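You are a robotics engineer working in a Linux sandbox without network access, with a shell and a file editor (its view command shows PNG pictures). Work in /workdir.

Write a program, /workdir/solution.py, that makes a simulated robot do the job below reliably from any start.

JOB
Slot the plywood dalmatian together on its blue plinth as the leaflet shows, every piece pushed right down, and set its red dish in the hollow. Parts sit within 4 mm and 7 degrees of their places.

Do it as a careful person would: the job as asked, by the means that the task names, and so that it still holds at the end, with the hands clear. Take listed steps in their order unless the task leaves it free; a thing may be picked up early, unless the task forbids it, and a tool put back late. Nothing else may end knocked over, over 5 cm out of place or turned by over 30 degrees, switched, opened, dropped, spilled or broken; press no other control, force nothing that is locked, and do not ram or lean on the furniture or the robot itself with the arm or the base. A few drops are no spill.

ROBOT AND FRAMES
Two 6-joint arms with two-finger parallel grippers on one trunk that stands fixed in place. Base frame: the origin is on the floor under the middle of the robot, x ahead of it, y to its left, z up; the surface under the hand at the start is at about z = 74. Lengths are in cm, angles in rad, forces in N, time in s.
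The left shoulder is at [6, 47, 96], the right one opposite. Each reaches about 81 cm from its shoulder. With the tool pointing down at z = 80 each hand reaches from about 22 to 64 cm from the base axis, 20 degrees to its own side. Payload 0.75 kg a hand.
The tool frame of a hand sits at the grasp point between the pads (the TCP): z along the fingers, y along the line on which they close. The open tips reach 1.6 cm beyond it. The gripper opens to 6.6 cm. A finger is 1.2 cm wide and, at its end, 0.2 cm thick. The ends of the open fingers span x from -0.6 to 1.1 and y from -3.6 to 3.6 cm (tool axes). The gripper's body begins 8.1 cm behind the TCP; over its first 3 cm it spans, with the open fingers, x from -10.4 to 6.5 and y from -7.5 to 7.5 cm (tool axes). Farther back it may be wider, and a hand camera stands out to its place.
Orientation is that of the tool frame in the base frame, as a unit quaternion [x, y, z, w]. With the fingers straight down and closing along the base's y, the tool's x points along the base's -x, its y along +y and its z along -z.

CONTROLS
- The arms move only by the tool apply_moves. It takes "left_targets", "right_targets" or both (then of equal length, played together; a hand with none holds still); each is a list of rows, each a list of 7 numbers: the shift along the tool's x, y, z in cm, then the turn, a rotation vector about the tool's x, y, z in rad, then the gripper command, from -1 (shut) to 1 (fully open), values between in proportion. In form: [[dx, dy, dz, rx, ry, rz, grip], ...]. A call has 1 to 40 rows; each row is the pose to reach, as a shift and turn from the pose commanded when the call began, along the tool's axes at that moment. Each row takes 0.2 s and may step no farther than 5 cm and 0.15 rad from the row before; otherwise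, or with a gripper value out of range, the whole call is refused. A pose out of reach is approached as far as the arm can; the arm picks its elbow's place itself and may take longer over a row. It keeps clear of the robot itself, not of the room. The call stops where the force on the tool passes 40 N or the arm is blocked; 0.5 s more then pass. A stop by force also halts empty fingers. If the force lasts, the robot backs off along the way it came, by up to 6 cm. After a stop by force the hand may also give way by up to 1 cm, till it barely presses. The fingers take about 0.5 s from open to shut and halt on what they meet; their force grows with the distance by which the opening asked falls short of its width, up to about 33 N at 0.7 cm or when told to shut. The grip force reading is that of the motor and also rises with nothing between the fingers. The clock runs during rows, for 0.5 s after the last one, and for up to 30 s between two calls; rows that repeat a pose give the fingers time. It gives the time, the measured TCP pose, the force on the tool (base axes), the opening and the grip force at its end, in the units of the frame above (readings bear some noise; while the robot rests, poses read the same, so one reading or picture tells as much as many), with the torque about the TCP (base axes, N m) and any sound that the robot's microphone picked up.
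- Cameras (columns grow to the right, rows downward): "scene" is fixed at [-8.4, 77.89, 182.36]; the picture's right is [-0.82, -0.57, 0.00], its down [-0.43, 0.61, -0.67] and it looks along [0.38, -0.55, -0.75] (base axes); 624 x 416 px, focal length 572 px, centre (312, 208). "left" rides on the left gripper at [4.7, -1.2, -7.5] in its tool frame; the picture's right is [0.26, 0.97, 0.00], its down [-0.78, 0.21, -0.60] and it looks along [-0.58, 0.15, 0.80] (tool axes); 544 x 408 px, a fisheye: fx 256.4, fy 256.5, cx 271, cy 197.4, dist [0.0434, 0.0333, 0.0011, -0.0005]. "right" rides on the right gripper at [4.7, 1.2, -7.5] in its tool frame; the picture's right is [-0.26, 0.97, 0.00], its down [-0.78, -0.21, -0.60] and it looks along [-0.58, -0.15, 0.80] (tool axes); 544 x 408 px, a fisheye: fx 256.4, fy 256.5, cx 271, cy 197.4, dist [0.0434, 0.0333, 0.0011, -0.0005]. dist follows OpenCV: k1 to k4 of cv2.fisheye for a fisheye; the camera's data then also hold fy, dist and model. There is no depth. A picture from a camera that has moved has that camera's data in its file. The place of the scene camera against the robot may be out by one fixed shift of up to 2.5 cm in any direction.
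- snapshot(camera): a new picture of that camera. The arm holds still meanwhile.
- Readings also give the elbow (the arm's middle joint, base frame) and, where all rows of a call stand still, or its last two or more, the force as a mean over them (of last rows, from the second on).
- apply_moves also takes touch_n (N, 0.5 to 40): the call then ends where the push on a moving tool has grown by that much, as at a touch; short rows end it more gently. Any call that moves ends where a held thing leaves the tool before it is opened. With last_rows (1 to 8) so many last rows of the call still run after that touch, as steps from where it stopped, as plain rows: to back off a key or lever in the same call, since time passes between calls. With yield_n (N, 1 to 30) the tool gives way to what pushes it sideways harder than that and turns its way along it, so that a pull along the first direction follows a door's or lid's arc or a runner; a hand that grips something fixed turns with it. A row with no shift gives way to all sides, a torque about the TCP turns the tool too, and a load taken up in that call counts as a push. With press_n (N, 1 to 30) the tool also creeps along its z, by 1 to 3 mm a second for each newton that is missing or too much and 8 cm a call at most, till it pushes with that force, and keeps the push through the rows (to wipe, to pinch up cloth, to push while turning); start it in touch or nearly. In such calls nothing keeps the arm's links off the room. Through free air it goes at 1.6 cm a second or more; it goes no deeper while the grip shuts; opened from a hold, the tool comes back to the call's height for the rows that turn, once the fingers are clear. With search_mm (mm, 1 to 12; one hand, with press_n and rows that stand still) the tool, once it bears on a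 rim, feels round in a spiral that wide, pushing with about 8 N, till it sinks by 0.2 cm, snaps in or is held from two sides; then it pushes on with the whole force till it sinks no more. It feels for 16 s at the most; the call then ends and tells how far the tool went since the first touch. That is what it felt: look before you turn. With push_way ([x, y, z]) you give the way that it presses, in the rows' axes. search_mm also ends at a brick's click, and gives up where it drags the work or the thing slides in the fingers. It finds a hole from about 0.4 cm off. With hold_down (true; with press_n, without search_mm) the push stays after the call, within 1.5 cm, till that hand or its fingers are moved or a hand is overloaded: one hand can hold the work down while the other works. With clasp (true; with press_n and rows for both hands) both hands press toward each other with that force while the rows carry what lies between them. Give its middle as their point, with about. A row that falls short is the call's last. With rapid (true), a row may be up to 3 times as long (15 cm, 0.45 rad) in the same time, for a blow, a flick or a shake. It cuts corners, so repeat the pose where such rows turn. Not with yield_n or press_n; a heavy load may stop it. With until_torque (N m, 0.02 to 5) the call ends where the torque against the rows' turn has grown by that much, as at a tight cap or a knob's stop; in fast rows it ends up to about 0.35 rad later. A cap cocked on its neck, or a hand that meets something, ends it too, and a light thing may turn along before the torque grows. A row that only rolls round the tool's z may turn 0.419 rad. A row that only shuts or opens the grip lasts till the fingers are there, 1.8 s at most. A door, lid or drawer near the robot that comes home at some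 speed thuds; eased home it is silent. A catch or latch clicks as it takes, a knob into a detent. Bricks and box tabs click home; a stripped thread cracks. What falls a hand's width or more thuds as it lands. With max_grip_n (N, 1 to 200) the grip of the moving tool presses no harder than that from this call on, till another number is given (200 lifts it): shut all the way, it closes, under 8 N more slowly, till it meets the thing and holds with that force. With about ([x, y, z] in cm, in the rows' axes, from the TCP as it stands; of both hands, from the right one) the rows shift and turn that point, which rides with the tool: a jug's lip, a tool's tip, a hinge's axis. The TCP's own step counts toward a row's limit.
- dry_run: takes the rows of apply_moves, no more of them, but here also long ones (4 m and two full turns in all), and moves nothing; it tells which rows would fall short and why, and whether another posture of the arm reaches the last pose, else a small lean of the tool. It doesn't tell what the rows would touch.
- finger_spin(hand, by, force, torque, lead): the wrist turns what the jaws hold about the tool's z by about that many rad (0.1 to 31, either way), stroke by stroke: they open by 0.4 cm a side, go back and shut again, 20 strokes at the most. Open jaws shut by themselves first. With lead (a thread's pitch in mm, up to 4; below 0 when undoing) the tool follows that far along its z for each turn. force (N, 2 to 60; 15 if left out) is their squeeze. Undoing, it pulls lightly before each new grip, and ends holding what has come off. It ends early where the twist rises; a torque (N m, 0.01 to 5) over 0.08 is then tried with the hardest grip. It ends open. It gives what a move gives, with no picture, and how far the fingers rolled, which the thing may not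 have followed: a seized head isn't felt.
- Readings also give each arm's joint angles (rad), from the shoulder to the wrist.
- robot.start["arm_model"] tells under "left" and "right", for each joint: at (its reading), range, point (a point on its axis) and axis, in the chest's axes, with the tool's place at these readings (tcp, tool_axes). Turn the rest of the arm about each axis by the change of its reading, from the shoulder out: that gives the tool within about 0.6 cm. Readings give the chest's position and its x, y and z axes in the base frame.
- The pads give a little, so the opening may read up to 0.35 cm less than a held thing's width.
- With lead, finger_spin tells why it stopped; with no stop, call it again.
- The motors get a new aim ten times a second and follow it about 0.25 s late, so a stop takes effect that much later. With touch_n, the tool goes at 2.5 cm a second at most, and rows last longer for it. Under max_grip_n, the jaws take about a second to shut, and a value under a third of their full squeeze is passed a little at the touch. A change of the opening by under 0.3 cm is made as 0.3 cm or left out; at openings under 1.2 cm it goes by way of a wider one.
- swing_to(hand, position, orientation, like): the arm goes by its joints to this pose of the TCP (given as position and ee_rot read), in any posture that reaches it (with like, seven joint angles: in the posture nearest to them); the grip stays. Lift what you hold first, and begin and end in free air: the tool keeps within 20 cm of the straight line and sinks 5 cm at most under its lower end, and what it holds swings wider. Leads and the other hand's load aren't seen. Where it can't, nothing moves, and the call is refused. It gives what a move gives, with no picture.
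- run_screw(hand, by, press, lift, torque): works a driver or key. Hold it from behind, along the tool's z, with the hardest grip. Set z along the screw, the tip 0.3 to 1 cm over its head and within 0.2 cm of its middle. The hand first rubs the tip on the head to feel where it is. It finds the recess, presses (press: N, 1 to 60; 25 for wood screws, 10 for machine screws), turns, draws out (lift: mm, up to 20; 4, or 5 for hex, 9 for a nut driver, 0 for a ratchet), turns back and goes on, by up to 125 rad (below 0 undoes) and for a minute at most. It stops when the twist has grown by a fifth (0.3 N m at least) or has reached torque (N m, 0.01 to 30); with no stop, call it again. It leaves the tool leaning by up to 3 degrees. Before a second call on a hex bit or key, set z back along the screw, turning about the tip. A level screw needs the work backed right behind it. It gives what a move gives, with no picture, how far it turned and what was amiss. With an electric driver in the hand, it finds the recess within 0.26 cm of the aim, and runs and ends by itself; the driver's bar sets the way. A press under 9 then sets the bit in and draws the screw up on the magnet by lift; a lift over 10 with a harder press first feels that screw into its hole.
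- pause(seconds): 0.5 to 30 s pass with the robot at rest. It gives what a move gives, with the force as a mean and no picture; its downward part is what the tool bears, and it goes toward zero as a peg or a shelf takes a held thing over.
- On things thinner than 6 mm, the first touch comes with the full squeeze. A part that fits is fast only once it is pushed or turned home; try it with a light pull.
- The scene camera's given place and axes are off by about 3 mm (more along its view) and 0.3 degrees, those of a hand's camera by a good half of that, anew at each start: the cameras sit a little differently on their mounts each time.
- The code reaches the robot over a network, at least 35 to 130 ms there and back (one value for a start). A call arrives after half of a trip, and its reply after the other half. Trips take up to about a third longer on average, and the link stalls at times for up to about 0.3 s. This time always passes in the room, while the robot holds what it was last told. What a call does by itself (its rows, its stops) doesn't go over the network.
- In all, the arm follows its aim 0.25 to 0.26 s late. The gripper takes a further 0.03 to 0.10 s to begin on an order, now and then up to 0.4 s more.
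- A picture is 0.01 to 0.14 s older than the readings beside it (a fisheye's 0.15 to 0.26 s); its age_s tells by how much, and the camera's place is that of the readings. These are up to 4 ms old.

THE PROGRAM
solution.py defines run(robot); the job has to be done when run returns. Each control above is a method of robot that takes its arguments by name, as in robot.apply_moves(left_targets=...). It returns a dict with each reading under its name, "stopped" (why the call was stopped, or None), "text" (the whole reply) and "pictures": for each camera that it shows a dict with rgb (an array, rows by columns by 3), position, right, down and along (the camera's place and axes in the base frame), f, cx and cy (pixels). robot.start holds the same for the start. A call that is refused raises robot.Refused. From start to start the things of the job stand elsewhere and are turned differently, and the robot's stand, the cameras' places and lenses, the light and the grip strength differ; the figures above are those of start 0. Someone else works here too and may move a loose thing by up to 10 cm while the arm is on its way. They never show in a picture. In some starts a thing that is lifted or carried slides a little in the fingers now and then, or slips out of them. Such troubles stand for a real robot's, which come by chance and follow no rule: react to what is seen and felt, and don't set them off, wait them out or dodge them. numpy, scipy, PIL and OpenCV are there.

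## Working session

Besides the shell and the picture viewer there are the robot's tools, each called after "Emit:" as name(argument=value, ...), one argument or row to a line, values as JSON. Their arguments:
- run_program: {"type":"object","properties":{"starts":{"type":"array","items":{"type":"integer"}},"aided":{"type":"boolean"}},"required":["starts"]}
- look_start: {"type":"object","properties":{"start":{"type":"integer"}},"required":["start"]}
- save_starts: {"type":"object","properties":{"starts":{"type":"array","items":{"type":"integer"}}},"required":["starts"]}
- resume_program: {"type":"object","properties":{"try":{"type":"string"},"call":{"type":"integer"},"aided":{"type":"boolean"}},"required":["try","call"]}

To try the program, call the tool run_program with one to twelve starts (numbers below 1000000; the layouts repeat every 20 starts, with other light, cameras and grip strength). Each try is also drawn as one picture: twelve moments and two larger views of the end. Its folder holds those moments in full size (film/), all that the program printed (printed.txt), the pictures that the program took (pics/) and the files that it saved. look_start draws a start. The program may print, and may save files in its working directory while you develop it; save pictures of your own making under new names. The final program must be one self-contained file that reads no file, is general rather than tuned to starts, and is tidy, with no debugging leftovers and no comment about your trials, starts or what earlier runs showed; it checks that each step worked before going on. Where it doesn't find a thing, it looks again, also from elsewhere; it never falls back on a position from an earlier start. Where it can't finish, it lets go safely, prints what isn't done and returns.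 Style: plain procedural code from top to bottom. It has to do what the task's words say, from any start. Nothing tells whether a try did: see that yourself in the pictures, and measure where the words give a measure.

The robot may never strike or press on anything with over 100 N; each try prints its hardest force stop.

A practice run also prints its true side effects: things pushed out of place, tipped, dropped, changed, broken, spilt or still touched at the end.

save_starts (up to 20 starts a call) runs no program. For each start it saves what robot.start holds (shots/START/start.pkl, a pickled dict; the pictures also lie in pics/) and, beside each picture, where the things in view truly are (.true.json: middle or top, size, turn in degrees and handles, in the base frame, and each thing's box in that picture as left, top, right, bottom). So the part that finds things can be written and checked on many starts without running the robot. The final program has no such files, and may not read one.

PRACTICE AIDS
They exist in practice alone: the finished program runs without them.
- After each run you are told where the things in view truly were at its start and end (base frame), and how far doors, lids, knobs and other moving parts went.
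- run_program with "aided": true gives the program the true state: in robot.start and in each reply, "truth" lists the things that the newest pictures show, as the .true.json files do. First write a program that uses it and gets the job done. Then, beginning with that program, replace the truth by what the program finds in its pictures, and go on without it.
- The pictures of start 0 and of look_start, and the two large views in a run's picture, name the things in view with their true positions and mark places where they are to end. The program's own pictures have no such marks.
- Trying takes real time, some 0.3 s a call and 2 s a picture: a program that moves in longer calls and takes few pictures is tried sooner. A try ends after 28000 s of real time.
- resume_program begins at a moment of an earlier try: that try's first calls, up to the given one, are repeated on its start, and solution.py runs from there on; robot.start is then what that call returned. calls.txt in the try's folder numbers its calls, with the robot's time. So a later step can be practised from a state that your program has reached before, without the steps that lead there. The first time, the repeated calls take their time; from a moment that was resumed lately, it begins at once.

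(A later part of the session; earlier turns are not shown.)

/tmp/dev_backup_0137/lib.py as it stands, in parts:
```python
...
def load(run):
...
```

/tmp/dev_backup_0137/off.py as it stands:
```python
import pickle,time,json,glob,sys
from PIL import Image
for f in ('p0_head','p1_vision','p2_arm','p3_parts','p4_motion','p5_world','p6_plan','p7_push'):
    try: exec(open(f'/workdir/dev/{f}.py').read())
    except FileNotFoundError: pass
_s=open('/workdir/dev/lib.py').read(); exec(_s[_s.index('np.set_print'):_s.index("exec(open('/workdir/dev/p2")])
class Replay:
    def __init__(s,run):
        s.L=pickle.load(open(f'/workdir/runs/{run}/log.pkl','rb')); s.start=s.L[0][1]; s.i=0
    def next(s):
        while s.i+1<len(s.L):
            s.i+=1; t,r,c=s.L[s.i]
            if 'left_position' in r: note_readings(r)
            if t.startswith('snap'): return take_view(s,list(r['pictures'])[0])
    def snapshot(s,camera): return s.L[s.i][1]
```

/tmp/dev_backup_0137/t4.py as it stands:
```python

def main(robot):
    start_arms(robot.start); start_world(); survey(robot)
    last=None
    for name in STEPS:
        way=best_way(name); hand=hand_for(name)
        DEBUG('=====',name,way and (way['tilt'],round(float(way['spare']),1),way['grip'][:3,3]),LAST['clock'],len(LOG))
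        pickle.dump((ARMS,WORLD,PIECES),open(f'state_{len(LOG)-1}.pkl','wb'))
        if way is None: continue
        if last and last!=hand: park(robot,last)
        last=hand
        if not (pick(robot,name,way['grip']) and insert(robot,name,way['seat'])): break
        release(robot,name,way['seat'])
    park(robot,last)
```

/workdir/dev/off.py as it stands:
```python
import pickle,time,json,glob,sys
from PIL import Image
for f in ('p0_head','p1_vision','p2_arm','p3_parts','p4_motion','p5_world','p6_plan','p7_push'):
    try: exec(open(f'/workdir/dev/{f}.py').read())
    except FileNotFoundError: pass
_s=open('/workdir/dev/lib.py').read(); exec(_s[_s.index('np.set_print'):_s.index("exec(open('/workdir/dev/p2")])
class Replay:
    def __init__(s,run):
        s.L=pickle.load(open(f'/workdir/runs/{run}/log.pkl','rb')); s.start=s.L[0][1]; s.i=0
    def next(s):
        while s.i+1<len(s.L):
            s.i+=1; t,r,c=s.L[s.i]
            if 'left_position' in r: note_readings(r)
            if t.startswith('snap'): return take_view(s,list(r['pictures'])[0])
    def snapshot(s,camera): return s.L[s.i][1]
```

```bash
cd /workdir && cat dev/p5_world.py dev/p6_plan.py
```

```text
# ---------------------------------------------------------------- where things are

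# One Kalman filter holds each arm's joint and tool offsets and each board's x, y and yaw.
BLOCK = {'left': np.arange(0, 12), 'right': np.arange(12, 24), 'plinth': np.arange(24, 27),
         'left rack': np.arange(27, 30), 'right rack': np.arange(30, 33)}
BOARDS = ('plinth', 'left rack', 'right rack')
ARM_SIGMA = np.r_[0.02, 0.025, 0.035, 0.05, 0.05, 0.04, spread(0.4, 0.6)]
BODY_SWAY = np.r_[0.15, 0.04, 0.02, np.radians([0.3, 0.1, 0.2])]
MODEL_NOISE = spread(0.07, 0.15)
WORLD = {}
PIECES = {}


def start_world():
    WORLD.update(x=np.zeros(33), P=np.diag(np.r_[ARM_SIGMA, ARM_SIGMA, np.ones(9)] ** 2), known=set(),
                 front=0.0, back=np.inf, hand=None)
    PIECES.clear()
    PIECES.update({name: {'on': rack, 'pose': racked(rack, name)} for rack in RACKS for name in RACKS[rack]})
    for hand in HANDS:
        q = joints_for(hand, leaning((40, -15 * SENSE[hand], 85), 180, 0))
        update_world(lambda x: (true_tool(hand, q, x) - chain(hand, q)[0])[:3, 3], BLOCK[hand], np.eye(3) * 0.7 ** 2)


def true_tool(hand, q, x=None):
    offsets = (WORLD['x'] if x is None else x)[BLOCK[hand]]
    return chain(hand, q + offsets[:6])[0] @ nudge(offsets[6:])


def tool_now(hand):
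    """The tool's true pose, including what the last picture showed beyond the model."""
    return true_tool(hand, ARMS[hand]['q']) @ ARMS[hand]['residue']


def joints_to(hand, T):
    """The joint readings at which the tool truly has this pose."""
    offsets = WORLD['x'][BLOCK[hand]]
    return joints_for(hand, T @ inv(nudge(offsets[6:]) @ ARMS[hand]['residue'])) - offsets[:6]


def flat_pose(board, place):
    """The pose of a board that lies on the table at this place (x, y, yaw), or at these places."""
    x, y, yaw = np.moveaxis(place, -1, 0)
    T = np.zeros(x.shape + (4, 4)) + pose((0, 0, TABLE_Z + SHAPES[kind_of(board)]['high'][2]))
    T[..., 0, 3], T[..., 1, 3] = x, y
    T[..., 0, 0], T[..., 1, 1], T[..., 1, 0], T[..., 0, 1] = np.cos(yaw), np.cos(yaw), np.sin(yaw), -np.sin(yaw)
    return T


def board_pose(board, x=None):
    return flat_pose(board, (WORLD['x'] if x is None else x)[BLOCK[board]])


def pose_of(name):
    if name in BOARDS:
        return board_pose(name)
    on = PIECES[name]['on']
    return (tool_now(on) if on in HANDS else board_pose(on)) @ PIECES[name]['pose']


def pieces_on(holder):
    return [name for name, piece in PIECES.items() if piece['on'] == holder]


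def things(boards=BOARDS, hands=()):
    """The names of these boards and of the pieces on them and in these hands."""
    return ([name for board in boards if board in WORLD['known'] for name in [board] + pieces_on(board)]
            + [name for hand in hands for name in pieces_on(hand)])


def bodies_of(names):
    return [(SHAPES[kind_of(name)], pose_of(name)) for name in names]


def slopes(function, x, columns):
    J = np.zeros((len(function(x)), len(x)))
    J[:, columns] = np.array([function(x + 1e-5 * np.eye(len(x))[k]) - function(x) for k in columns]).T / 1e-5
    return J


def update_world(misfit, columns, noise):
    """An iterated Kalman update toward misfit(x) = 0. Gives how surprising the measurement was."""
    prior, P = WORLD['x'], WORLD['P']
    x = prior
    for _ in range(3):
        J = slopes(misfit, x, columns)
        S = J @ P @ J.T + noise
        news = -misfit(x) - J @ (prior - x)
        gain = P @ J.T @ np.linalg.inv(S)
        x, before = prior + gain @ news, x
        if np.abs(x - before).max() < 2e-3:
            break
    WORLD.update(x=x, P=P - gain @ S @ gain.T)
    return news @ np.linalg.solve(S, news)


def loosen(board, cm, degrees, at=None):
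    """Adds doubt to a board's pose, and sets it if it is given."""
    k = BLOCK[board]
    WORLD['P'][k, k] += np.array([cm, cm, np.radians(degrees)]) ** 2
    if at is not None:
        WORLD['x'][k] = at


def take_view(robot, hand):
    arm = ARMS[hand]
    picture = robot.snapshot(camera=hand)['pictures'][hand]
    if 'mount' not in arm:
        arm['mount'] = inv(arm['read']) @ camera_pose(picture)
    return dict(make_view(picture, arm['mount'], arm['opening']), hand=hand, q=arm['q'])


def camera_now(hand):
    return tool_now(hand) @ ARMS[hand]['mount']


def share_found(result, members, least=25):
    return result['hits'][members].sum() / max(result['count'][members].sum(), least)


def register(view, board, slack=None, camera=None):
    """Fits a board with its pieces to a view and learns from it. Gives the fit, or None if they aren't there.

    slack: for some pieces, how far each may be off its pose on the board; the fit then gives these poses too.
    """
    hand, slack = view['hand'], slack or {}
    names = things(hands=[hand])
    wanted = [names.index(name) for name in things([board])]
    columns = np.r_[BLOCK[hand], BLOCK[board]]

    def tool_on_board(x):
        return inv(board_pose(board, x)) @ true_tool(hand, view['q'], x)

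    expected = tool_on_board(WORLD['x'])
    J = slopes(lambda x: gap(expected, tool_on_board(x)), WORLD['x'], columns)
    sigma = 1.5 * np.sqrt(np.diag(J @ WORLD['P'] @ J.T)) + spread(0.2, 0.6)
    bodies = bodies_of(names)
    loose = [(pose_of(name) @ pose(joint_points(name).mean(0)), [names.index(name)], s) for name, s in slack.items()]
    body = [names.index(name) for name in pieces_on(board) if STEPS[name][2]]
    if board == 'plinth' and body:
        loose.insert(0, (board_pose(board) @ pose((0, 0, 9)), body, BODY_SWAY))
    first = camera_now(hand) if camera is None else camera
    for search in (False, True) if camera is not None or sigma[:3].max() < 0.5 else (True,):
        result = fit(view, first, sigma, bodies, wanted, loose, search)
        if share_found(result, wanted) > 0.58 and result['hits'].sum() > 30:
            break
    else:
        return None
    seen = inv(board_pose(board)) @ result['camera'] @ inv(ARMS[hand]['mount'])
    result['poses'] = {name: inv(board_pose(board)) @ result['bodies'][names.index(name)][1] for name in slack}
    result['found'] = {name: share_found(result, [k], 12) for k, name in enumerate(names)}
    result['surprise'] = update_world(lambda x: gap(seen, tool_on_board(x)), columns,
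                                      result['doubt'][:6, :6] + np.diag(MODEL_NOISE ** 2))
    ARMS[hand]['residue'] = inv(tool_on_board(WORLD['x'])) @ seen
    return result


# ---------------------------------------------------------------- finding the boards

MAP_X, MAP_Y = np.arange(5, 90, 0.5), np.arange(-70, 70, 0.5)


def colour_masks(rgb):
    """Blue, wood and mat pixels, after taking out the colour cast that the mat shows."""
    log = np.log(cv2.GaussianBlur(rgb.astype(np.float32), (0, 0), 1.2) + 8)
    warm, cool = log[..., 0] - log[..., 1], log[..., 2] - log[..., 1]
    mat = (warm < -0.17) & (cool < 0.08)
    if mat.sum() > 3000:
        warm = warm - np.clip(np.median(warm[mat]) + 0.4, -0.1, 0.1)
        cool = cool - np.clip(np.median(cool[mat]) + 0.15, -0.1, 0.1)
    return {'plinth': (cool - warm > 0.4) & (cool > 0.13), 'rack': (warm > 0.1) & (warm < 0.6) & (cool < -0.22),
            'mat': (warm < -0.2) & (cool < 0.05)}


def map_points(z):
    return np.stack(np.meshgrid(MAP_X, MAP_Y, z, indexing='ij'), -1)[:, :, 0]


def from_above(view, camera, image, z):
    """An image of the view laid on the level z; not a number where the view doesn't show it."""
    pixels = to_pixels(view['picture'], apply(inv(camera), map_points(z)))
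    return np.where(read_at(view['free'].astype(np.float32), pixels) > 0.9,
                    read_at(image.astype(np.float32), pixels), np.nan)


def likely_places(view, board):
    """Poses (x, y, yaw) of the board at the patch of its colour and size, each way round."""
    kind = kind_of(board)
    masks = colour_masks(view['picture']['rgb'])
    other = masks['mat'] | masks['rack' if kind == 'plinth' else 'plinth']
    evidence = from_above(view, camera_now(view['hand']), masks[kind] * 1.2 - other * 0.8 - 0.2, TABLE_Z + 2)
    evidence = np.nan_to_num(evidence).astype(np.float32)
    if kind == 'rack':
        evidence[:, MAP_Y * SENSE[board.split()[0]] > 12] = 0
    half = SHAPES[kind]['high'][:2]
    offsets = np.stack(np.mgrid[-42:43, -42:43], -1) * 0.5
    best = (0.35 * 16 * half.prod(), None)
    for yaw in np.arange(0, 180, 3):
        beyond = (np.abs(offsets @ turn('z', yaw)[:2, :2]) - half).max(-1)
        score = (cv2.filter2D(evidence, -1, (beyond < 0).astype(np.float32))
                 - cv2.filter2D(np.maximum(evidence, 0), -1, ((beyond > 0.8) & (beyond < 3)).astype(np.float32)))
        i, j = np.unravel_index(score.argmax(), score.shape)
        best = max(best, (score[i, j], (MAP_X[i], MAP_Y[j], yaw)), key=lambda item: item[0])
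    if best[1] is None:
        return []
    x, y, yaw = best[1]
    return [np.array([x, y, np.radians(yaw + extra)]) for extra in np.arange(0, 360, 180 if kind == 'plinth' else 90)]


def detect(view, board):
    """Looks for a board anywhere in the view. Tells whether it was found beyond doubt."""
    camera, tries = camera_now(view['hand']), []
    for place in likely_places(view, board):
        T = flat_pose(board, place)
        pixels = to_pixels(view['picture'], apply(inv(camera) @ T, OUTER_POINTS[kind_of(board)]))
        if read_at(view['free'].astype(np.float32), pixels[None]).mean() < 0.8:
            return False
        bodies = [(SHAPES[kind_of(board)], T)]
        bodies += [(SHAPES[kind_of(name)], T @ PIECES[name]['pose']) for name in pieces_on(board)]
        result = fit(dict(view, pivot=inv(camera) @ T), camera, spread(1.2, 3.5), bodies, range(len(bodies)))
        as_before = board in WORLD['known'] and np.cos(place[2] - WORLD['x'][BLOCK[board]][2]) > 0.75
        tries.append((2 * result['hits'].sum() - result['count'].sum() + 25 * as_before, place, result))
    tries.sort(key=lambda item: -item[0])
    if not tries:
        return False
    score, place, result = tries[0]
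    if score < max(50, tries[1][0] + 20) or np.trace(result['doubt'][:3, :3]) > 0.7 ** 2:
        return False
    before = WORLD['x'].copy(), WORLD['P'].copy(), set(WORLD['known'])
    loosen(board, 5, 12, place)
    WORLD['known'].add(board)
    if register(view, board, camera=result['camera']) is None:
        WORLD['x'], WORLD['P'], WORLD['known'] = before
        return False
    return True


def find_table_ends(views):
    """The table's front edge and the leaflet's foot are where the mat between the racks begins and ends."""
    middle = np.mean([board_pose(rack)[:2, 3] for rack in RACKS], 0)
    lane = np.abs(MAP_Y - middle[1]) < 12
    points = map_points(TABLE_Z)[:, lane]
    seen, mat = np.zeros((2, len(MAP_X)))
    for view in views:
        camera = true_tool(view['hand'], view['q']) @ ARMS[view['hand']]['mount']
        laid = from_above(view, camera, colour_masks(view['picture']['rgb'])['mat'], TABLE_Z)[:, lane]
        hidden = cast(camera[:3, 3], unit(points - camera[:3, 3]).reshape(-1, 3), bodies_of(things()))[2] >= 0
        laid[hidden.reshape(laid.shape)] = np.nan
        seen, mat = seen + np.isfinite(laid).sum(1), mat + np.nansum(laid, 1)
    score = np.r_[0, np.cumsum(2 * mat / (seen + 5) - 0.9 * seen / (seen + 5) - 0.1)]
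    k = np.searchsorted(MAP_X, middle[0])
    WORLD['front'], WORLD['back'] = MAP_X[score[:k].argmin()], MAP_X[k + score[k:].argmax() - 1]


# ---------------------------------------------------------------- reach and room

JOINT_RANGE = np.array([(-3, 3), (-1.7, 1.19), (0, 2.8), (-2.8, 2.8), (0.25, 2.15), (-2.9, 2.9)])
HAND_BOXES = [((2.8, -3.5, -11), (7.0, 3.5, -6.8)), ((-10.4, -7.5, -11.1), (6.5, 7.5, -8.1)),
              ((-5, -5, -25), (5, 5, -11))]
FINGER_BOXES = [((-0.25, -0.55, 0.9), (1.05, 0.55, 1.7)), ((-0.7, -1, -0.3), (1.35, 1, 0.9)),
                ((-1.3, -1.55, -1.7), (1.7, 1.55, -0.3)), ((-1.8, -2.1, -3.2), (2.1, 2.1, -1.7)),
                ((-2.8, -3.6, -8.1), (2.8, 3.6, -3.2))]
OUT_OF_REACH = 300
CORNERS = np.array([(x, y, z) for x in (0, 1) for y in (0, 1) for z in (0, 1)])


def raised(T, cm):
    return pose((0, 0, cm)) @ T


def spare_reach(hand, T):
    """How much farther the arm could stretch at this pose, or these poses; negative if a joint can't do it."""
    q = joints_to(hand, T)
    spare = spare_room(hand, T @ inv(nudge(WORLD['x'][BLOCK[hand]][6:])))
    return np.where(((q > JOINT_RANGE[:, 0]) & (q < JOINT_RANGE[:, 1])).all(-1), spare, np.minimum(spare, 0) - 5)


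def outer_points(kind):
    shape = SHAPES[kind]
    if kind in ('plinth', 'rack'):
        u, v = np.meshgrid(*np.linspace(shape['low'], shape['high'], 16).T[:2])
        return np.c_[u.ravel(), v.ravel(), np.full(u.size, shape['high'][2])]
    line = along_outline(shape['outline'], 0.8)[0]
    return np.c_[line, np.full(len(line), 1.2 if kind == 'dish' else 0)]


OUTER_POINTS = {kind: outer_points(kind) for kind in SHAPES}


def cloud_of(placed):
    """Points on these (name, pose) pairs."""
    return np.concatenate([apply(T, OUTER_POINTS[kind_of(name)]) for name, T in placed] + [[(0, 0, -999)]])


def cloud_now():
    return cloud_of([(name, pose_of(name)) for name in things()])


def finger_boxes(opening):
    return [(np.add(low, (0, -opening / 2, 0)), np.add(high, (0, opening / 2, 0))) for low, high in FINGER_BOXES]


def distance(T, boxes, cloud):
    """The least distance from these boxes, given in the frame T, to the points."""
    low, high = np.array(boxes, float).transpose(1, 0, 2)
    points = apply(inv(T), cloud)[:, None]
    beyond = np.maximum(low - points, points - high)
    return (np.linalg.norm(np.maximum(beyond, 0), axis=2) + np.minimum(beyond.max(2), 0)).min()


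def off_leaflet(points):
    return 0.9 * (WORLD['back'] - points[..., 0]) + 0.43 * (points[..., 2] - TABLE_Z)


def room(T, boxes, cloud):
    """The least distance from these boxes, given in the frame T, to the points, the table and the leaflet."""
    corners = apply(T, np.concatenate([low + CORNERS * np.subtract(high, low) for low, high in boxes]))
    return min(distance(T, boxes, cloud), corners[:, 2].min() - TABLE_Z, off_leaflet(corners).min())


def room_now(hand, T, cloud):
    """The room round the hand and what it holds, were the tool at T."""
    least = room(T, HAND_BOXES + finger_boxes(ARMS[hand]['opening']), cloud)
    for name in pieces_on(hand):
        shape = SHAPES[kind_of(name)]
        least = min(least, room(T @ PIECES[name]['pose'], [(shape['low'], shape['high'])], cloud))
    return least


def within_reach(hand, T):
    """The pose, drawn level toward the shoulder as far as the arm needs."""
    T = T.copy()
    for _ in range(60):
        if spare_stretch(hand, T) > 0.7:
            break
        T[:2, 3] -= 0.5 * unit(wrist_of(hand, T)[:2])
    return T


def straight(hand, A, B, step=2.0):
    """Joint readings along the straight line from one true pose of the tool to another."""
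    d = gap(A, B)
    n = int(max(np.linalg.norm(d[:3]) / step, np.linalg.norm(d[3:]) / 0.1)) + 1
    return [joints_to(hand, A @ nudge(d * k / n)) for k in range(1, n + 1)]


def go(robot, hand, T, step=2.0, **options):
    return follow(robot, hand, straight(hand, tool_now(hand), T, step), **options)


def travel(robot, hand, goal):
    """Goes up, across and down to the goal, as low as keeps the hand and its load clear of things."""
    start, cloud = tool_now(hand), cloud_now()
    ends = [(T[:3, 3], room_now(hand, T, cloud)) for T in (start, goal)]
    best = (-np.inf, None)
    for height in max(start[2, 3], goal[2, 3]) + np.array([0, 2, 4, 7, 10, 14, 18]):
        A, B = (within_reach(hand, raised(T, height - T[2, 3])) for T in (start, goal))
        a, b = joints_to(hand, A), joints_to(hand, B)
        n = int(max(np.abs(b - a)[:3].max() / 0.06, np.abs(b - a).max() / 0.11)) + 1
        path = straight(hand, start, A) + list(np.linspace(a, b, n + 1)[1:]) + straight(hand, B, goal)
        spare = min(room_now(hand, T, cloud) - min([2.5] + [gone + 0.2 * np.linalg.norm(T[:3, 3] - at) - 0.3
                                                            for at, gone in ends])
                    for T in (true_tool(hand, q) for q in path))
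        best = max(best, (spare, path), key=lambda item: item[0])
        if spare > 0:
            break
    arrived = follow(robot, hand, best[1])
    if arrived and np.linalg.norm(gap(goal, tool_now(hand))[:3]) > 1.2:
        go(robot, hand, goal)
    return np.linalg.norm(gap(goal, tool_now(hand))[:3]) < 1.5


def glide(robot, hand, T, points, hop=0.0, **options):
    """A short slow move that brings these points of the tool where they are with the tool at T.

    A slight turn is left as it is. With a hop the tool comes from that far above, so that its joints go on
    without turning back when it is lowered next.
    """
    now, pivot = tool_now(hand), pose(np.mean(points, 0))
    d = gap(now @ pivot, T @ pivot)
    allowed = 0.015 / np.ptp(points, axis=0).max(initial=2)
    d[3:] *= np.clip(1 - allowed / max(np.linalg.norm(d[3:]), 1e-9), 0, 1)
    T = now @ pivot @ nudge(d) @ inv(pivot)
    path = straight(hand, now, raised(T, hop), 0.6 if hop else 0.25)
    return follow(robot, hand, path + (straight(hand, raised(T, hop), T, 0.25) if hop else []), **options)


def settle(robot, hand, T, points, tolerance, tries=4, **options):
    """Corrects until these points of the tool are within the tolerance of where they are with the tool at T."""
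    for attempt in range(tries):
        miss = apply(T, points) - apply(tool_now(hand), points)
        if np.abs(miss * (1, 1, 0.4)).max() < tolerance * (1 + attempt / tries):
            return
        glide(robot, hand, T, points, **options)


# ---------------------------------------------------------------- choosing grips

def grips_for(name):
    """Poses of the tool in the piece's own axes, each with its tilt."""
    if name == 'dish':
        tools = [(leaning((0, 0, 0.35), bearing, tilt), tilt) for bearing in range(0, 360, 20) for tilt in (10, 20, 30)]
    else:
        grips = GRIPS[kind_of(name)]
        grips = grips if name in LENGTHWISE else grips + [(-u, v, -way) for u, v, way in grips]
        tools = [(pose(rotation=UPRIGHT.T) @ leaning((u, 0, v), 90 - 90 * way, tilt), tilt)
                 for u, v, way in grips for tilt in range(5, 55, 5)]
    return [(T @ pose(-FINGERTIP), tilt) for T, tilt in tools]


def lift_clear(name, grip):
    """How far above its grip the hand has to be for the fingertips to clear the piece."""
    top = 1.2 if name == 'dish' else SHAPES[kind_of(name)]['high'][1]
    tip = apply(grip, FINGERTIP)[2 if name == 'dish' else 1]
    return top - tip + 1.0


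def ways_to_place(name):
    """The grips that suit both the rack and the dog so far, each with the piece's seat on the plinth."""
    hand, order = hand_for(name), list(STEPS)
    earlier = order[:order.index(name)]
    rack = PIECES[name]['on']
    on_rack = cloud_of([(other, pose_of(other)) for other in things([rack]) if other not in earlier + [name]])
    on_dog = cloud_of([(other, seated(other)) for other in earlier] + [('plinth', np.eye(4))])
    boxes = HAND_BOXES + FINGER_BOXES[3:]
    ways = []
    for grip, tilt in grips_for(name):
        T = pose_of(name) @ grip
        reach = min(spare_reach(hand, T), spare_reach(hand, raised(T, lift_clear(name, grip))))
        free = min(room(T, boxes, on_rack), distance(T, HAND_BOXES, cloud_of([(name, pose_of(name))])))
        for way in range(0, 360, 20) if name == 'dish' else (1,) if name in LENGTHWISE else (1, -1):
            seat = seated(name, way)
            if free > 0.5 and reach > 0 and distance(seat @ grip, boxes, on_dog) > 0.5:
                ways.append({'grip': grip, 'seat': seat, 'tilt': tilt, 'reach': reach})
    return ways


def strain(name, way, plinth, spare=spare_reach):
    """How hard a way of placing the piece is for the arm, with the plinth at this pose or these poses."""
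    reach = way['reach']
    for height in (0, JOINTS[kind_of(name)][1][0] + 1.2):
        reach = np.minimum(reach, spare(hand_for(name), plinth @ raised(way['seat'] @ way['grip'], height)))
    return (12 * np.exp(-np.maximum(reach, 0) / 2) + (OUT_OF_REACH - 20 * np.minimum(reach, 0)) * (reach < 0.5)
            + abs(way['tilt'] - 25) / 10 + 0.1 * abs(way['grip'][0, 3]))


def best_way(name):
    """The grip and seat that the arm reaches with most ease, or None."""
    plinth, racks = board_pose('plinth'), cloud_of([(other, pose_of(other)) for other in things(RACKS) if other != name])
    for way in sorted(ways_to_place(name), key=lambda way: strain(name, way, plinth)):
        if strain(name, way, plinth) < OUT_OF_REACH and room(plinth @ way['seat'] @ way['grip'], HAND_BOXES, racks) > 1:
            return way
    return None
```

```bash
cd /workdir && cat dev/p7_push.py dev/t4.py dev/tlog.py dev/show.py dev/sum.sh dev/mk.sh
```

```text
# ---------------------------------------------------------------- sliding the plinth within reach of both arms

PLACE_LOW, PLACE_STEP, PLACE_COUNT = np.array([14, -20, 0]), np.array([1, 1, np.pi / 36]), (54, 52, 72)
SPACE_LOW, SPACE_COUNT = np.array([-15, -55, TABLE_Z]), (120, 125, 30)
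HEADINGS = 24
OVERHANG = 3.5
FRICTION_RADIUS = 12.8
PUSH_HEIGHT = 1.5
STAND_OFF = 1.0
STRIDE = 1.5
NOWHERE = (150, 0, 0)
RACK_BLOCKS = np.concatenate([BLOCK[rack] for rack in RACKS])
PLAN = {}

# Where the shut fingertips may push on the plinth's sides: u, v and the outward bearing.
CONTACTS = ([(u, 6.5 * s, 90 * s) for u in (-13.3, -9, -4.5, 0, 4.5, 9, 13.3) for s in (1, -1)]
            + [(15 * s, v, 90 - 90 * s) for v in (-4.8, 0, 4.8) for s in (1, -1)])


def stance_for(out, along, roll=0):
    """The shut tool against a side that faces +x, its wrist leaning outward and along the side by these slopes."""
    T = leaning((0, 0, 0), bearing_of((out, along)), np.degrees(np.arctan(np.hypot(out, along))))
    T = T @ pose(rotation=turn('z', roll)) @ pose(-FINGERTIP)
    hull = apply(T, np.r_[FINGER_HULLS[0], FINGER_HULLS[0] * (1, -1, 1)])
    points = np.linspace(hull[:, None], hull[None], 50).reshape(-1, 3)
    return pose((-points[points[:, 2] < 2.8 - PUSH_HEIGHT, 0].min(), 0, 0)) @ T


GOOD_STANCES = ([stance_for(out, s * along) for out, along in [(0.45, 0), (0.45, 0.5), (0.25, 0), (0.25, 0.3), (0.75, 0),
                                                                (0.25, 0.8), (0.8, 0.6)] for s in (1, -1)[:1 + (along > 0)]]
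                + [stance_for(out, 0, roll) for out in (0.45, 0.25) for roll in (60, -60, 110, -110)])
STANCES = GOOD_STANCES + [stance_for(*slopes) for slopes in [(-0.01, 0), (0, 0.5), (0, -0.5), (-0.2, 0), (-0.2, 0.4),
                                                             (-0.2, -0.4), (-0.4, 0), (-0.4, 0.4), (-0.4, -0.4)]]
PUSHERS = [(hand, stance) for stance in STANCES for hand in HANDS]


def contact_pose(contact, off=0.0):
    """The frame of a contact on the plinth's side, x outward."""
    u, v, bearing = contact
    return pose((u, v, PUSH_HEIGHT - 1.4), turn('z', bearing)) @ pose((off, 0, 0))


def slide_of(contact, slant, length):
    """How the plinth moves (u, v, yaw) when it is pushed that far at this contact, aslant by so many degrees."""
    force = turn('z', contact[2] + slant)[:2, 0] * -1
    angle = length * (contact[0] * force[1] - contact[1] * force[0]) / FRICTION_RADIUS ** 2
    return np.r_[turn('z', np.degrees(angle / 2))[:2, :2] @ force * length * np.sinc(angle / 2 / np.pi), angle]


def shifted(places, slide):
    c, s = np.cos(places[..., 2]), np.sin(places[..., 2])
    return places + np.stack([c * slide[0] - s * slide[1], s * slide[0] + c * slide[1], 0 * c + slide[2]], -1)


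def leeway(places):
    """How far the plinth at these places is from the racks, the leaflet and too much overhang."""
    x, y, yaw = places.T
    (a, b), (p, q) = SHAPES['plinth']['high'][:2], SHAPES['rack']['high'][:2]
    span = a * np.abs(np.cos(yaw)) + b * np.abs(np.sin(yaw))
    least = np.minimum(WORLD['back'] - x - span, x - WORLD['front'] - np.maximum(span - OVERHANG, 4))
    for rack in RACKS:
        rx, ry, turned = WORLD['x'][BLOCK[rack]]
        c, s = np.abs(np.cos(yaw - turned)), np.abs(np.sin(yaw - turned))
        apart = [np.abs((x - rx) * np.cos(angle) + (y - ry) * np.sin(angle)) - width for angle, width in [
            (yaw, a + p * c + q * s), (yaw + np.pi / 2, b + p * s + q * c),
            (turned, p + a * c + b * s), (turned + np.pi / 2, q + a * s + b * c)]]
        least = np.minimum(least, np.max(apart, 0))
    return least


def pusher_map():
    """For each outward heading and place of the fingertips, a bit for each pusher that can stand there."""
    space = np.stack(np.indices(SPACE_COUNT), -1) + SPACE_LOW
    free = np.ones(SPACE_COUNT, bool)
    cells = np.round(cloud_of([(name, pose_of(name)) for name in things(RACKS)])[:-1] - SPACE_LOW).astype(int)
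    free[tuple(np.clip(cells, 0, np.subtract(SPACE_COUNT, 1)).T)] = False
    clear = np.minimum(ndimage.distance_transform_edt(free), off_leaflet(space))
    nx, ny = SPACE_COUNT[0] - 40, SPACE_COUNT[1] - 40
    tips = space[20:-20, 20:-20, 0] + (0, 0, PUSH_HEIGHT)
    hull = np.concatenate([np.mgrid[[slice(a, b, 1j * (int((b - a) / 3) + 2)) for a, b in zip(*box)]].reshape(3, -1).T
                           for box in HAND_BOXES[:2] + FINGER_BOXES])
    bits = np.zeros((HEADINGS, nx, ny), np.int64)
    for heading in range(HEADINGS):
        for k, stance in enumerate(STANCES):
            T = pose(rotation=turn('z', heading * 360 / HEADINGS)) @ stance
            cells = np.unique(np.round(apply(T, hull) + (20, 20, PUSH_HEIGHT)).astype(int), axis=0)
            roomy = np.min([clear[i:i + nx, j:j + ny, max(z, 0)] for i, j, z in cells], 0) > 1.2
            tools = np.tile(T, (roomy.sum(), 1, 1))
            tools[:, :3, 3] += tips[roomy]
            for hand in HANDS:
                bits[heading][roomy] |= (spare_reach(hand, tools) > 1.2) * (1 << 2 * k + HANDS.index(hand))
    return bits


def pushers_at(places, contact, off):
    bits = PLAN['bits']
    x, y, yaw = shifted(places, np.r_[contact_pose(contact, off)[:2, 3], np.radians(contact[2])]).T
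    i, j = (np.clip(np.round(value - low - 20).astype(int), 0, n - 1)
            for value, low, n in zip((x, y), SPACE_LOW, bits.shape[1:]))
    return bits[np.round(yaw / (2 * np.pi) * HEADINGS).astype(int) % HEADINGS, i, j]


def strokes_from(places, loaded):
    """Every push from these places: the stroke, which places allow it, where it leads, its cost and its pushers."""
    dog = cloud_of([(name, seated(name)) for name in STEPS if loaded])
    at_first = leeway(places)
    for contact in CONTACTS:
        allowed = sum(3 << 2 * k for k, stance in enumerate(STANCES)
                      if distance(contact_pose(contact) @ stance, HAND_BOXES + FINGER_BOXES, dog) > 0.8)
        ready = allowed & pushers_at(places, contact, STAND_OFF)
        for slant in (0, -20, 20):
            k = np.nonzero(ready)[0]
            pushers, before, cost = ready[k], at_first[k], np.full(len(k), 7 + 7 * loaded + abs(slant) / 20)
            for length in STRIDE * np.arange(1, 9):
                after = shifted(places[k], slide_of(contact, slant, length))
                pushers, spare = pushers & pushers_at(after, contact, 0), leeway(after)
                cost = cost + 0.6 + (pushers % 4 ** len(GOOD_STANCES) == 0) + 2.5 * np.maximum(0.8 + 0.1 * length - spare, 0) ** 2
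                good = (pushers > 0) & (spare > np.minimum(before - 0.1, 0))
                k, pushers, before, cost = k[good], pushers[good], spare[good], cost[good]
                if length not in (5 * STRIDE, 7 * STRIDE):
                    yield (contact, slant, length), k, after[good], cost, pushers


def blend(places):
    """The matrix that interpolates the plan's values to these places. The last value stands for blocked places."""
    at, numbers = (places - PLACE_LOW) / PLACE_STEP, PLAN['numbers']
    low = np.floor(at).astype(int)
    cells = np.array([numbers[np.ravel_multi_index((low + corner).T, PLACE_COUNT, mode=('clip', 'clip', 'wrap'))]
                      for corner in CORNERS]).T
    weights = np.array([np.abs(1 - corner - (at - low)).prod(1) for corner in CORNERS], np.float32).T * (cells >= 0)
    weights += 1e-5
    weights /= weights.sum(1, keepdims=True)
    return sparse.csr_matrix((weights.ravel(), cells.ravel() % (numbers.max() + 2), 8 * np.arange(len(places) + 1)),
                             (len(places), numbers.max() + 2))


def hardship(name, places):
    plinths, ways = flat_pose('plinth', places), PLAN['ways'][name]
    return 7 * np.min([strain(name, way, plinths, spare_room) for way in ways] + [np.full(len(places), 3e3)], 0)


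def plan_pushes(names):
    """For each of these steps and each place of the plinth, the least cost of all pushes and steps from there on."""
    places = np.indices(PLACE_COUNT).reshape(3, -1).T * PLACE_STEP + PLACE_LOW
    free = leeway(places) > 0
    places, numbers = np.r_[places[free], [NOWHERE]], np.where(free, np.cumsum(free) - 1, -1).astype(np.int32)
    PLAN.update(bits=pusher_map(), numbers=numbers, racks=WORLD['x'][RACK_BLOCKS], ways={}, before={}, after={},
                barred=[])
    value, made_for = 3 * np.maximum(1 - leeway(places), 0) ** 2, None
    for name in reversed(names):
        loaded = name != 'dish'
        if loaded != made_for:
            edges = [(k, blend(after), cost) for _, k, after, cost, _ in strokes_from(places, loaded) if len(k)]
            made_for = loaded
        PLAN['ways'][name], PLAN['after'][name] = ways_to_place(name)[::1 if loaded else 17], value
        value = value + hardship(name, places)
        for _ in range(12):
            previous = value.copy()
            for k, leads, cost in edges:
                value[k] = np.minimum(value[k], cost + leads @ value)
            if (previous - value).max() < 2:
                break
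        PLAN['before'][name] = value


def stroke_path(place, stroke, stance):
    """The tool's poses for a push: above its start, at its start, along it, drawn back, and above its end."""
    contact, slant, length = stroke
    plinths = [flat_pose('plinth', shifted(place, slide_of(contact, slant, s)))
               for s in np.linspace(0, length, round(length) + 1)]
    first, last = (plinths[k] @ contact_pose(contact, STAND_OFF) @ stance for k in (0, -1))
    return [raised(first, 3.5), first] + [T @ contact_pose(contact) @ stance for T in plinths] + [last, raised(last, 3)]


def next_push(name, last_hand):
    """The hand, stroke and stance of the best push before this step, or None if the plinth is best left alone."""
    places, value = WORLD['x'][None, BLOCK['plinth']], PLAN['before'][name]
    stay = hardship(name, places) + blend(places) @ PLAN['after'][name]
    options = []
    for stroke, k, after, cost, pushers in strokes_from(places, name != 'dish'):
        if len(k):
            cost = cost + blend(after) @ value
            options += [(cost[0] + 2 * (hand != last_hand) + 0.1 * number, hand, stroke, stance)
                        for number, (hand, stance) in enumerate(PUSHERS) if pushers[0] >> number & 1 and cost < stay]
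    racks = cloud_of([(other, pose_of(other)) for other in things(RACKS)])
    for cost, hand, stroke, stance in sorted(options, key=lambda option: option[0]):
        path = stroke_path(places[0], stroke, stance)
        if ((hand, stroke[0]) not in PLAN['barred'] and spare_reach(hand, np.array(path)).min() > 0.5
                and all(room(T, HAND_BOXES + FINGER_BOXES, racks) > 0.4 for T in path)):
            here = blend(places).indices
            value[here] = np.maximum(value[here], cost + 5)
            return hand, stroke, stance
    return None

def main(robot):
    start_arms(robot.start); start_world(); PLAN.clear()
    if not survey(robot): DEBUG('SURVEY FAILED'); return
    for name in STEPS:
        pickle.dump((ARMS,WORLD,PIECES),open(f'state_{len(LOG)-1}.pkl','wb'))
        DEBUG('#####',name,len(LOG)-1)
        if not build(robot,name):
            DEBUG('FAILED',name,PIECES[name]['on']); break
    else: DEBUG('ALL DONE',LAST['clock'])
    for h in HANDS: park(robot,h)


import pickle, time, traceback
np.set_printoptions(precision=2,suppress=True,linewidth=200)
LOG=[]; OUT=open('debug.txt','w'); LAST={}; FITS=[]
def DEBUG(*a):
    out=[]
    for x in a:
        if isinstance(x,dict) and 'picture' in x: out.append(f'#{len(LOG)-1}')
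        elif isinstance(x,dict) and 'hits' in x:
            out.append(f"[{int(x['hits'].sum())}/{int(x['count'].sum())} s{x.get('surprise',0):.0f} d{np.sqrt(np.diag(x['doubt']))[-6:]*[1,1,1,57,57,57]}]")
        elif isinstance(x,np.ndarray) and x.shape==(6,): out.append(str(x*[1,1,1,57.3,57.3,57.3]))
        elif isinstance(x,float): out.append(f'{x:.2f}')
        else: out.append(str(x))
    print(*out,file=OUT,flush=True)
_fit=fit
def fit(view,camera,sigma,bodies,wanted,loose=(),search=True):
    r=_fit(view,camera,sigma,bodies,wanted,loose,search)
    names={id(s):n for n,s in SHAPES.items()}
    FITS.append(dict(i=len(LOG)-1,hand=view.get('hand'),pivot=view['pivot'],mount=ARMS[view['hand']]['mount'],opening=ARMS[view['hand']]['opening'],camera=camera,sigma=sigma,bodies=[(names[id(s)],T) for s,T in bodies],wanted=list(wanted),loose=list(loose),search=search,pixel=r.get('pixel'),hit=r.get('hit'),hits=r['hits'],count=r['count'],out=r['camera']))
    return r
def FORCE(h): return LAST[h+'_force']
def TRUTH(robot,name=None):
    r=robot.r.snapshot(camera='scene')
    return [(t['name'],t['centre'],t['yaw'],t['tilt']) for t in r.get('truth',[]) if name is None or t['name'].split()[-1] in name]
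class Spy:
    def __init__(s,robot): s.r=robot; s.start=robot.start; s.Refused=robot.Refused; LOG.append(('start',dict(robot.start),{})); s.tag=''
    def __getattr__(s,name):
        f=getattr(s.r,name)
        def g(**kw):
            r=f(**kw); LOG.append(('snap '+s.tag if name=='snapshot' else name,dict(r),{h:ARMS[h]['command'].copy() for h in ARMS}))
            if name!='snapshot': LAST.update(r)
            if name=='apply_moves':
                odd=[l for l in r['text'].split('\n') if ': [' not in l and 'width' not in l and 'grasp_force' not in l and 'clock' not in l and 'stops so far' not in l]
                if odd: DEBUG('NOTE',len(LOG)-1,r['stopped'],odd)
            return r
        return g
def run(robot):
    try: main(Spy(robot))
    except Exception: DEBUG(traceback.format_exc())
    finally: pickle.dump(LOG,open('log.pkl','wb')); pickle.dump(FITS,open('fits.pkl','wb'))
# usage: show.py RUN ZOOM idx...
import sys,os
if os.path.exists('/tmp/x.png'): os.remove('/tmp/x.png')
exec(open('/workdir/dev/off.py').read())
run=sys.argv[1]; L=pickle.load(open(f'/workdir/runs/{run}/log.pkl','rb')); F=pickle.load(open(f'/workdir/runs/{run}/fits.pkl','rb'))
ims=[]; z=float(sys.argv[2])
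for a in sys.argv[3:]:
    i=int(a); g={}
    for f in F:
        if f['i']==i and f['pixel'] is not None:
            g[tuple(f['wanted'])]=f; print(i,f['search'],' '.join(f"{f['bodies'][k][0][:7]} {int(f['hits'][k])}/{int(f['count'][k])}" for k in f['wanted']))
    res={k:np.concatenate([f[k] for f in g.values()]) for k in ('pixel','hit')} if g else {}
    im=overlay({'picture':list(L[i][1]['pictures'].values())[0]},res,z,rot=False,crop=(0,0,544,int(os.environ.get('H',300)))); cv2.putText(im,a,(5,20),0,.7,(255,255,0),2); ims.append(im)
montage(ims,min(len(ims),2 if len(ims)<=4 else 3))
for d in /workdir/runs/$1_*; do echo "--- $d"; grep -E "${2:-=====|MISS|None|NOTE|Error|PUSH|FIND|FOUND|LOST|PUT|FAILED|STRAI|DONE}" $d/debug.txt | sed 's/np.float64//g' | cut -c1-${W:-190} | head -${N:-70}; done
cd /workdir/dev; cat p0_head.py p1_vision.py p2_arm.py p3_parts.py p4_motion.py p5_world.py p6_plan.py $(ls p7_*.py 2>/dev/null) p8_build.py tlog.py $1 > ../solution.py; python3 -m py_compile ../solution.py
```

```bash
cd /workdir && tail -12 runs/018_start5/debug.txt | cut -c1-200; H=408 python3 dev/show.py 018_start5 1.4 63 ; cp /tmp/x.png /tmp/a.png; H=408 python3 dev/show.py 018_start15 1.2 126 131 133 129
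```

```text
  dog #49 [144/181 s10 d[0.01 0.03 0.04 0.13 0.14 0.06]] [] [[-0.02 -0.15  0.86]] []
settled 0.90 [[-0.02 -0.06  0.84]] 51
down 0.45 [[-0.04  0.    0.57]] [-1.8, -1.0, 4.9]
down 0.00 [[-0.18  0.05  0.26]] [-3.8, -3.6, 7.4]
down -0.64 [[-0.11  0.02 -0.21]] [-5.8, -7.9, 11.1]
press [[-0.12  0.01 -0.21]] [-5.9, -8.9, 10.5]
relaxed [[-0.12  0.01 -0.21]] [-2.8, -2.8, -0.8]
placed #59 [315/392 s5 d[0.03 0.05 0.05 0.49 0.51 1.75]] 0.88 [ 0.05 -0.11 -0.05  1.05 -0.53  0.01]
##### front legs 59
===== front legs (25, 13.0, array([-0.59,  9.69,  0.  ])) 144.00 60
rack #63 [547/826 s1 d[0.08 0.05 0.04 0.25 0.44 0.66]] 0.13
FAILED front legs None
63 False rack 80/83 hind le 21/21 front l 26/199 rump 29/48 large r 0/0 small r 82/88 large r 106/143 ears 0/0 large r 121/133 small r 77/107
126 False plinth 78/120 dish 34/156
126 True plinth 78/120 dish 34/156
131 False plinth 128/164 dish 81/156
133 False plinth 92/144 dish 50/153
133 True plinth 93/144 dish 50/155
129 True plinth 192/213 dish 4/24
```

View /tmp/a.png

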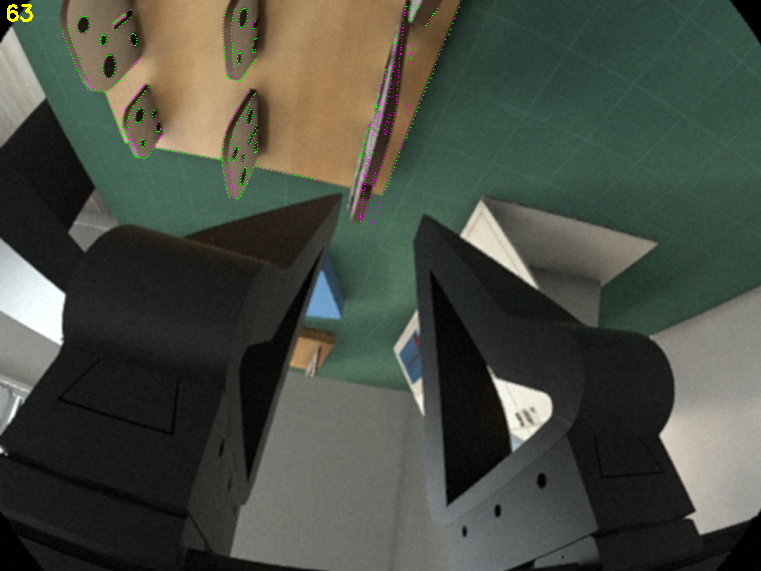

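View /tmp/x.png

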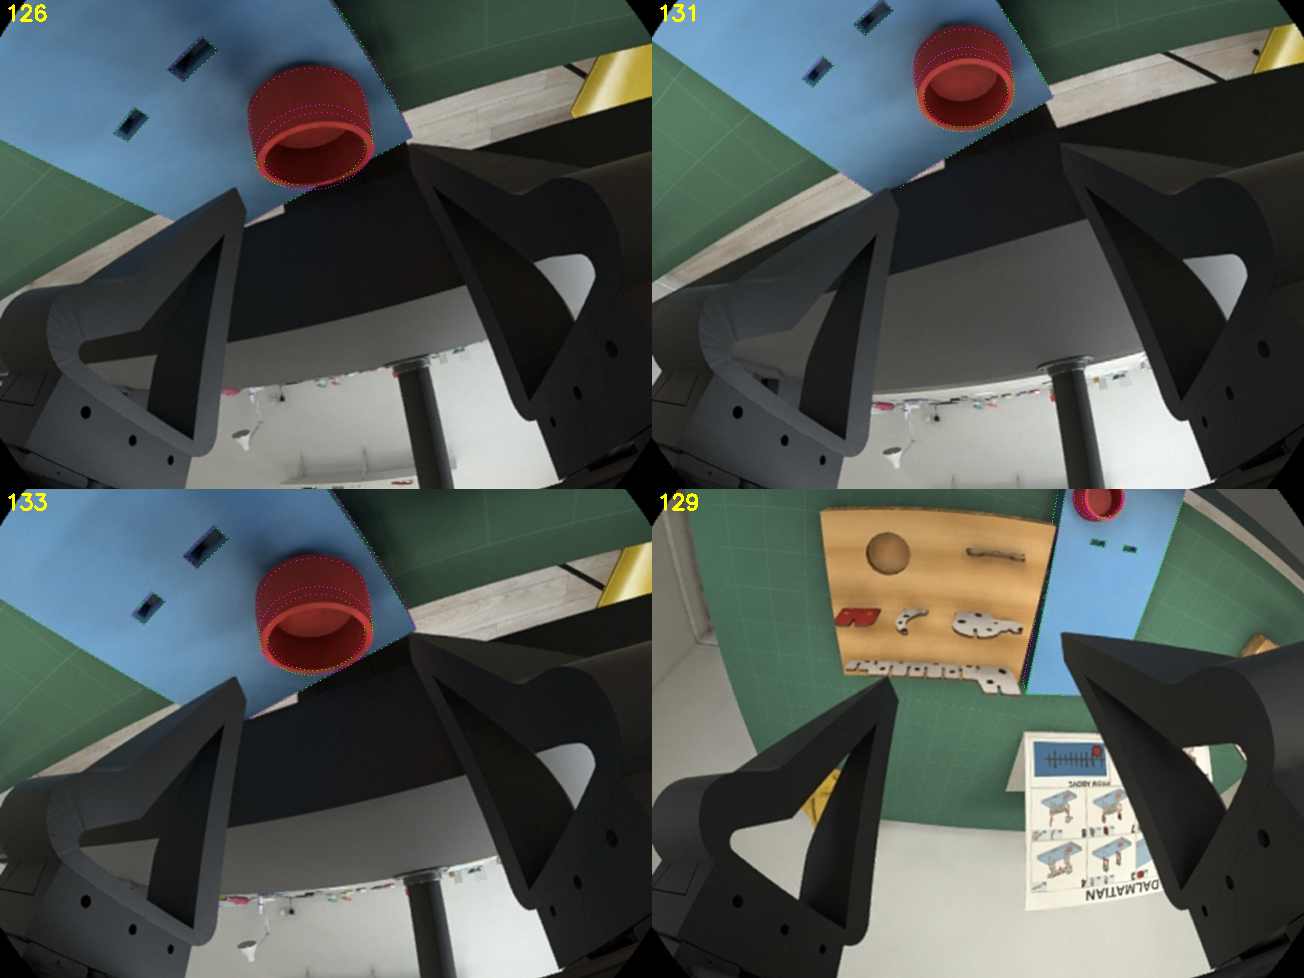

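```bash
cd /workdir && ls runs/018_start15 runs/018_start15/film | head -40; grep -n "" runs/018_start15/debug.txt | sed -n '/===== dish/,$p' | cut -c1-220; python3 - <<'E'
import pickle
L=pickle.load(open('/workdir/runs/018_start15/log.pkl','rb'))
for i in (106,110,112,114,126,131):
    r=L[i][1]
    print(i,L[i][0],[(t['name'],t.get('centre'),t.get('yaw'),t.get('tilt')) for t in r.get('truth',[]) if 'dish' in t['name'] or 'plinth' in t['name']])
L=pickle.load(open('/workdir/runs/018_start5/log.pkl','rb'))
r=L[63][1]
for t in r.get('truth',[]): print(t)
E
```

```text
runs/018_start15:
calls.txt
debug.txt
film
film.png
fits.pkl
log.pkl
pics
printed.txt
solution.py
state_18.pkl

runs/018_start15/film:
00_0s.png
01_26s.png
02_40s.png
03_70s.png
04_90s.png
05_106s.png
06_127s.png
07_143s.png
08_170s.png
09_213s.png
10_238s.png
11_280s.png
52:===== dish (20, 15.5, array([0.02, 0.14, 2.05])) 197.20 102
53:rack #105 [289/319 s2 d[0.03 0.03 0.03 0.47 0.42 0.69]] 0.96
54:at grip [-0.1  -0.09  0.14  0.14 -0.3  -0.17]
55:opening 4.22
56:  held #110 [96/110 s0 d[0.06 0.03 0.1  0.6  0.7  0.49]] 3 0.84 [ 0.09  0.01 -0.03  5.43  0.42 -0.5 ]
57:  held #112 [73/111 s0 d[0.04 0.02 0.07 0.63 0.52 0.49]] 8 0.65 [ 0.02  0.01  0.01  0.35  0.54 -0.26]
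58:  dog #112 [75/104 s3 d[0.03 0.02 0.05 0.25 0.41 0.18]] [] [[-0.29 -0.08  1.53]] []
59:  held #114 [81/109 s0 d[0.03 0.02 0.07 0.6  0.51 0.49]] 1 0.73 [ 0.01  0.01  0.    0.09  0.04 -0.02]
60:  dog #114 [92/113 s0 d[0.03 0.02 0.06 0.24 0.4  0.25]] [] [[ 0.23 -0.26  0.83]] []
61:settled 0.90 [[ 0.08 -0.05  0.85]] 118
62:down 0.45 [[ 0.09 -0.06  0.52]] [-1.6, -2.7, 3.6]
63:down 0.00 [[-0.03  0.05  0.3 ]] [-0.8, -2.8, 4.7]
64:down -0.60 [[-0.12  0.09 -0.01]] [-2.2, -6.3, 10.6]
65:press [[-0.11  0.09 -0.02]] [-4.3, -6.5, 10.9]
66:relaxed [[0.07 0.01 0.11]] [-2.6, -2.2, -0.8]
67:placed #126 None None None
68:FIND plinth [ 33.     2.88 371.83]
69:FOUND #129 [ 32.95   2.84 371.83]
70:placed #131 [209/321 s1 d[0.04 0.06 0.08 1.41 1.83 1.92]] 0.52 [ 0.01  0.03  0.03  0.09 -0.22  0.03]
71:placed #133 None None None
72:FIND plinth [ 32.99   2.85 371.82]
73:FOUND #135 [ 32.93   2.82 371.69]
74:FAILED dish None
106 apply_moves [('blue dog plinth', [32.9, 2.9, 75.4], 11.0, 0), ('toy dog dish', [34.1, -21.1, 76.4], -82.0, 0)]
110 snap  [('blue dog plinth', [32.9, 2.9, 75.4], 11.0, 0), ('toy dog dish', [34.0, -21.4, 78.4], -78.0, 6)]
112 snap  [('blue dog plinth', [32.9, 2.9, 75.4], 11.0, 0), ('toy dog dish', [22.5, -2.7, 79.0], -85.0, 1)]
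114 snap  [('blue dog plinth', [32.9, 2.9, 75.4], 11.0, 0), ('toy dog dish', [23.0, -2.8, 78.3], -85.0, 0)]
126 snap  [('blue dog plinth', [32.9, 2.9, 75.4], 12.0, 0), ('toy dog dish', [22.8, -2.6, 77.8], -81.0, 12)]
131 snap  [('blue dog plinth', [32.9, 2.9, 75.4], 12.0, 0), ('toy dog dish', [22.8, -2.6, 77.8], -81.0, 12)]
{'name': 'blue dog plinth', 'centre': [38.4, 0.9, 75.4], 'size': [30.0, 13.0, 2.8], 'yaw': 17.0, 'tilt': 0, 'foot_top_z': [74.0, 76.8]}
{'name': 'hind legs', 'centre': [51.8, 43.7, 80.7], 'size': [7.0, 0.4, 11.0], 'yaw': -90.0, 'tilt': 0, 'foot_top_z': [75.2, 86.2]}
{'name': 'front legs', 'centre': [51.8, 35.5, 80.7], 'size': [6.0, 0.4, 11.0], 'yaw': -90.0, 'tilt': 0, 'foot_top_z': [75.2, 86.2]}
{'name': 'rump', 'centre': [51.8, 28.3, 77.9], 'size': [5.2, 0.4, 5.5], 'yaw': -90.0, 'tilt': 0, 'foot_top_z': [75.2, 80.7]}
{'name': 'large rib', 'centre': [44.3, 43.6, 78.2], 'size': [5.8, 0.4, 6.0], 'yaw': -90.0, 'tilt': 1, 'foot_top_z': [75.1, 81.2]}
{'name': 'small rib', 'centre': [44.3, 35.7, 77.4], 'size': [4.2, 0.4, 4.4], 'yaw': -90.0, 'tilt': 1, 'foot_top_z': [75.1, 79.6]}
{'name': 'large rib', 'centre': [44.3, 28.4, 78.2], 'size': [5.8, 0.4, 6.0], 'yaw': -90.0, 'tilt': 1, 'foot_top_z': [75.1, 81.2]}
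{'name': 'black ears', 'centre': [36.8, 43.7, 77.3], 'size': [6.4, 0.4, 4.1], 'yaw': -90.0, 'tilt': 0, 'foot_top_z': [75.2, 79.3]}
{'name': 'large rib', 'centre': [36.8, 35.4, 78.2], 'size': [5.8, 0.4, 6.0], 'yaw': -90.0, 'tilt': 1, 'foot_top_z': [75.1, 81.2]}
{'name': 'small rib', 'centre': [36.8, 28.3, 77.4], 'size': [4.2, 0.4, 4.4], 'yaw': -90.0, 'tilt': 1, 'foot_top_z': [75.1, 79.6]}
{'name': 'backbone', 'centre': [52.5, -26.8, 78.4], 'size': [22.0, 0.4, 6.4], 'yaw': -93.0, 'tilt': 0, 'foot_top_z': [75.2, 81.6]}
{'name': 'dog head', 'centre': [45.3, -20.2, 78.5], 'size': [7.8, 0.4, 6.6], 'yaw': -93.0, 'tilt': 0, 'foot_top_z': [75.2, 81.8]}
{'name': 'dog tail', 'centre': [44.9, -28.6, 78.5], 'size': [3.1, 0.4, 6.6], 'yaw': -93.0, 'tilt': 0, 'foot_top_z': [75.2, 81.8]}
{'name': 'red collar', 'centre': [44.6, -34.8, 77.7], 'size': [4.6, 0.4, 5.1], 'yaw': -93.0, 'tilt': 1, 'foot_top_z': [75.1, 80.3]}
{'name': 'plywood bone', 'centre': [37.8, -19.8, 76.7], 'size': [6.0, 0.4, 2.9], 'yaw': -93.0, 'tilt': 0, 'foot_top_z': [75.2, 78.1]}
{'name': 'toy dog dish', 'centre': [28.7, -5.5, 77.4], 'size': [4.6, 4.6, 2.4], 'yaw': -134.0, 'tilt': 0, 'foot_top_z': [76.2, 78.6]}
```

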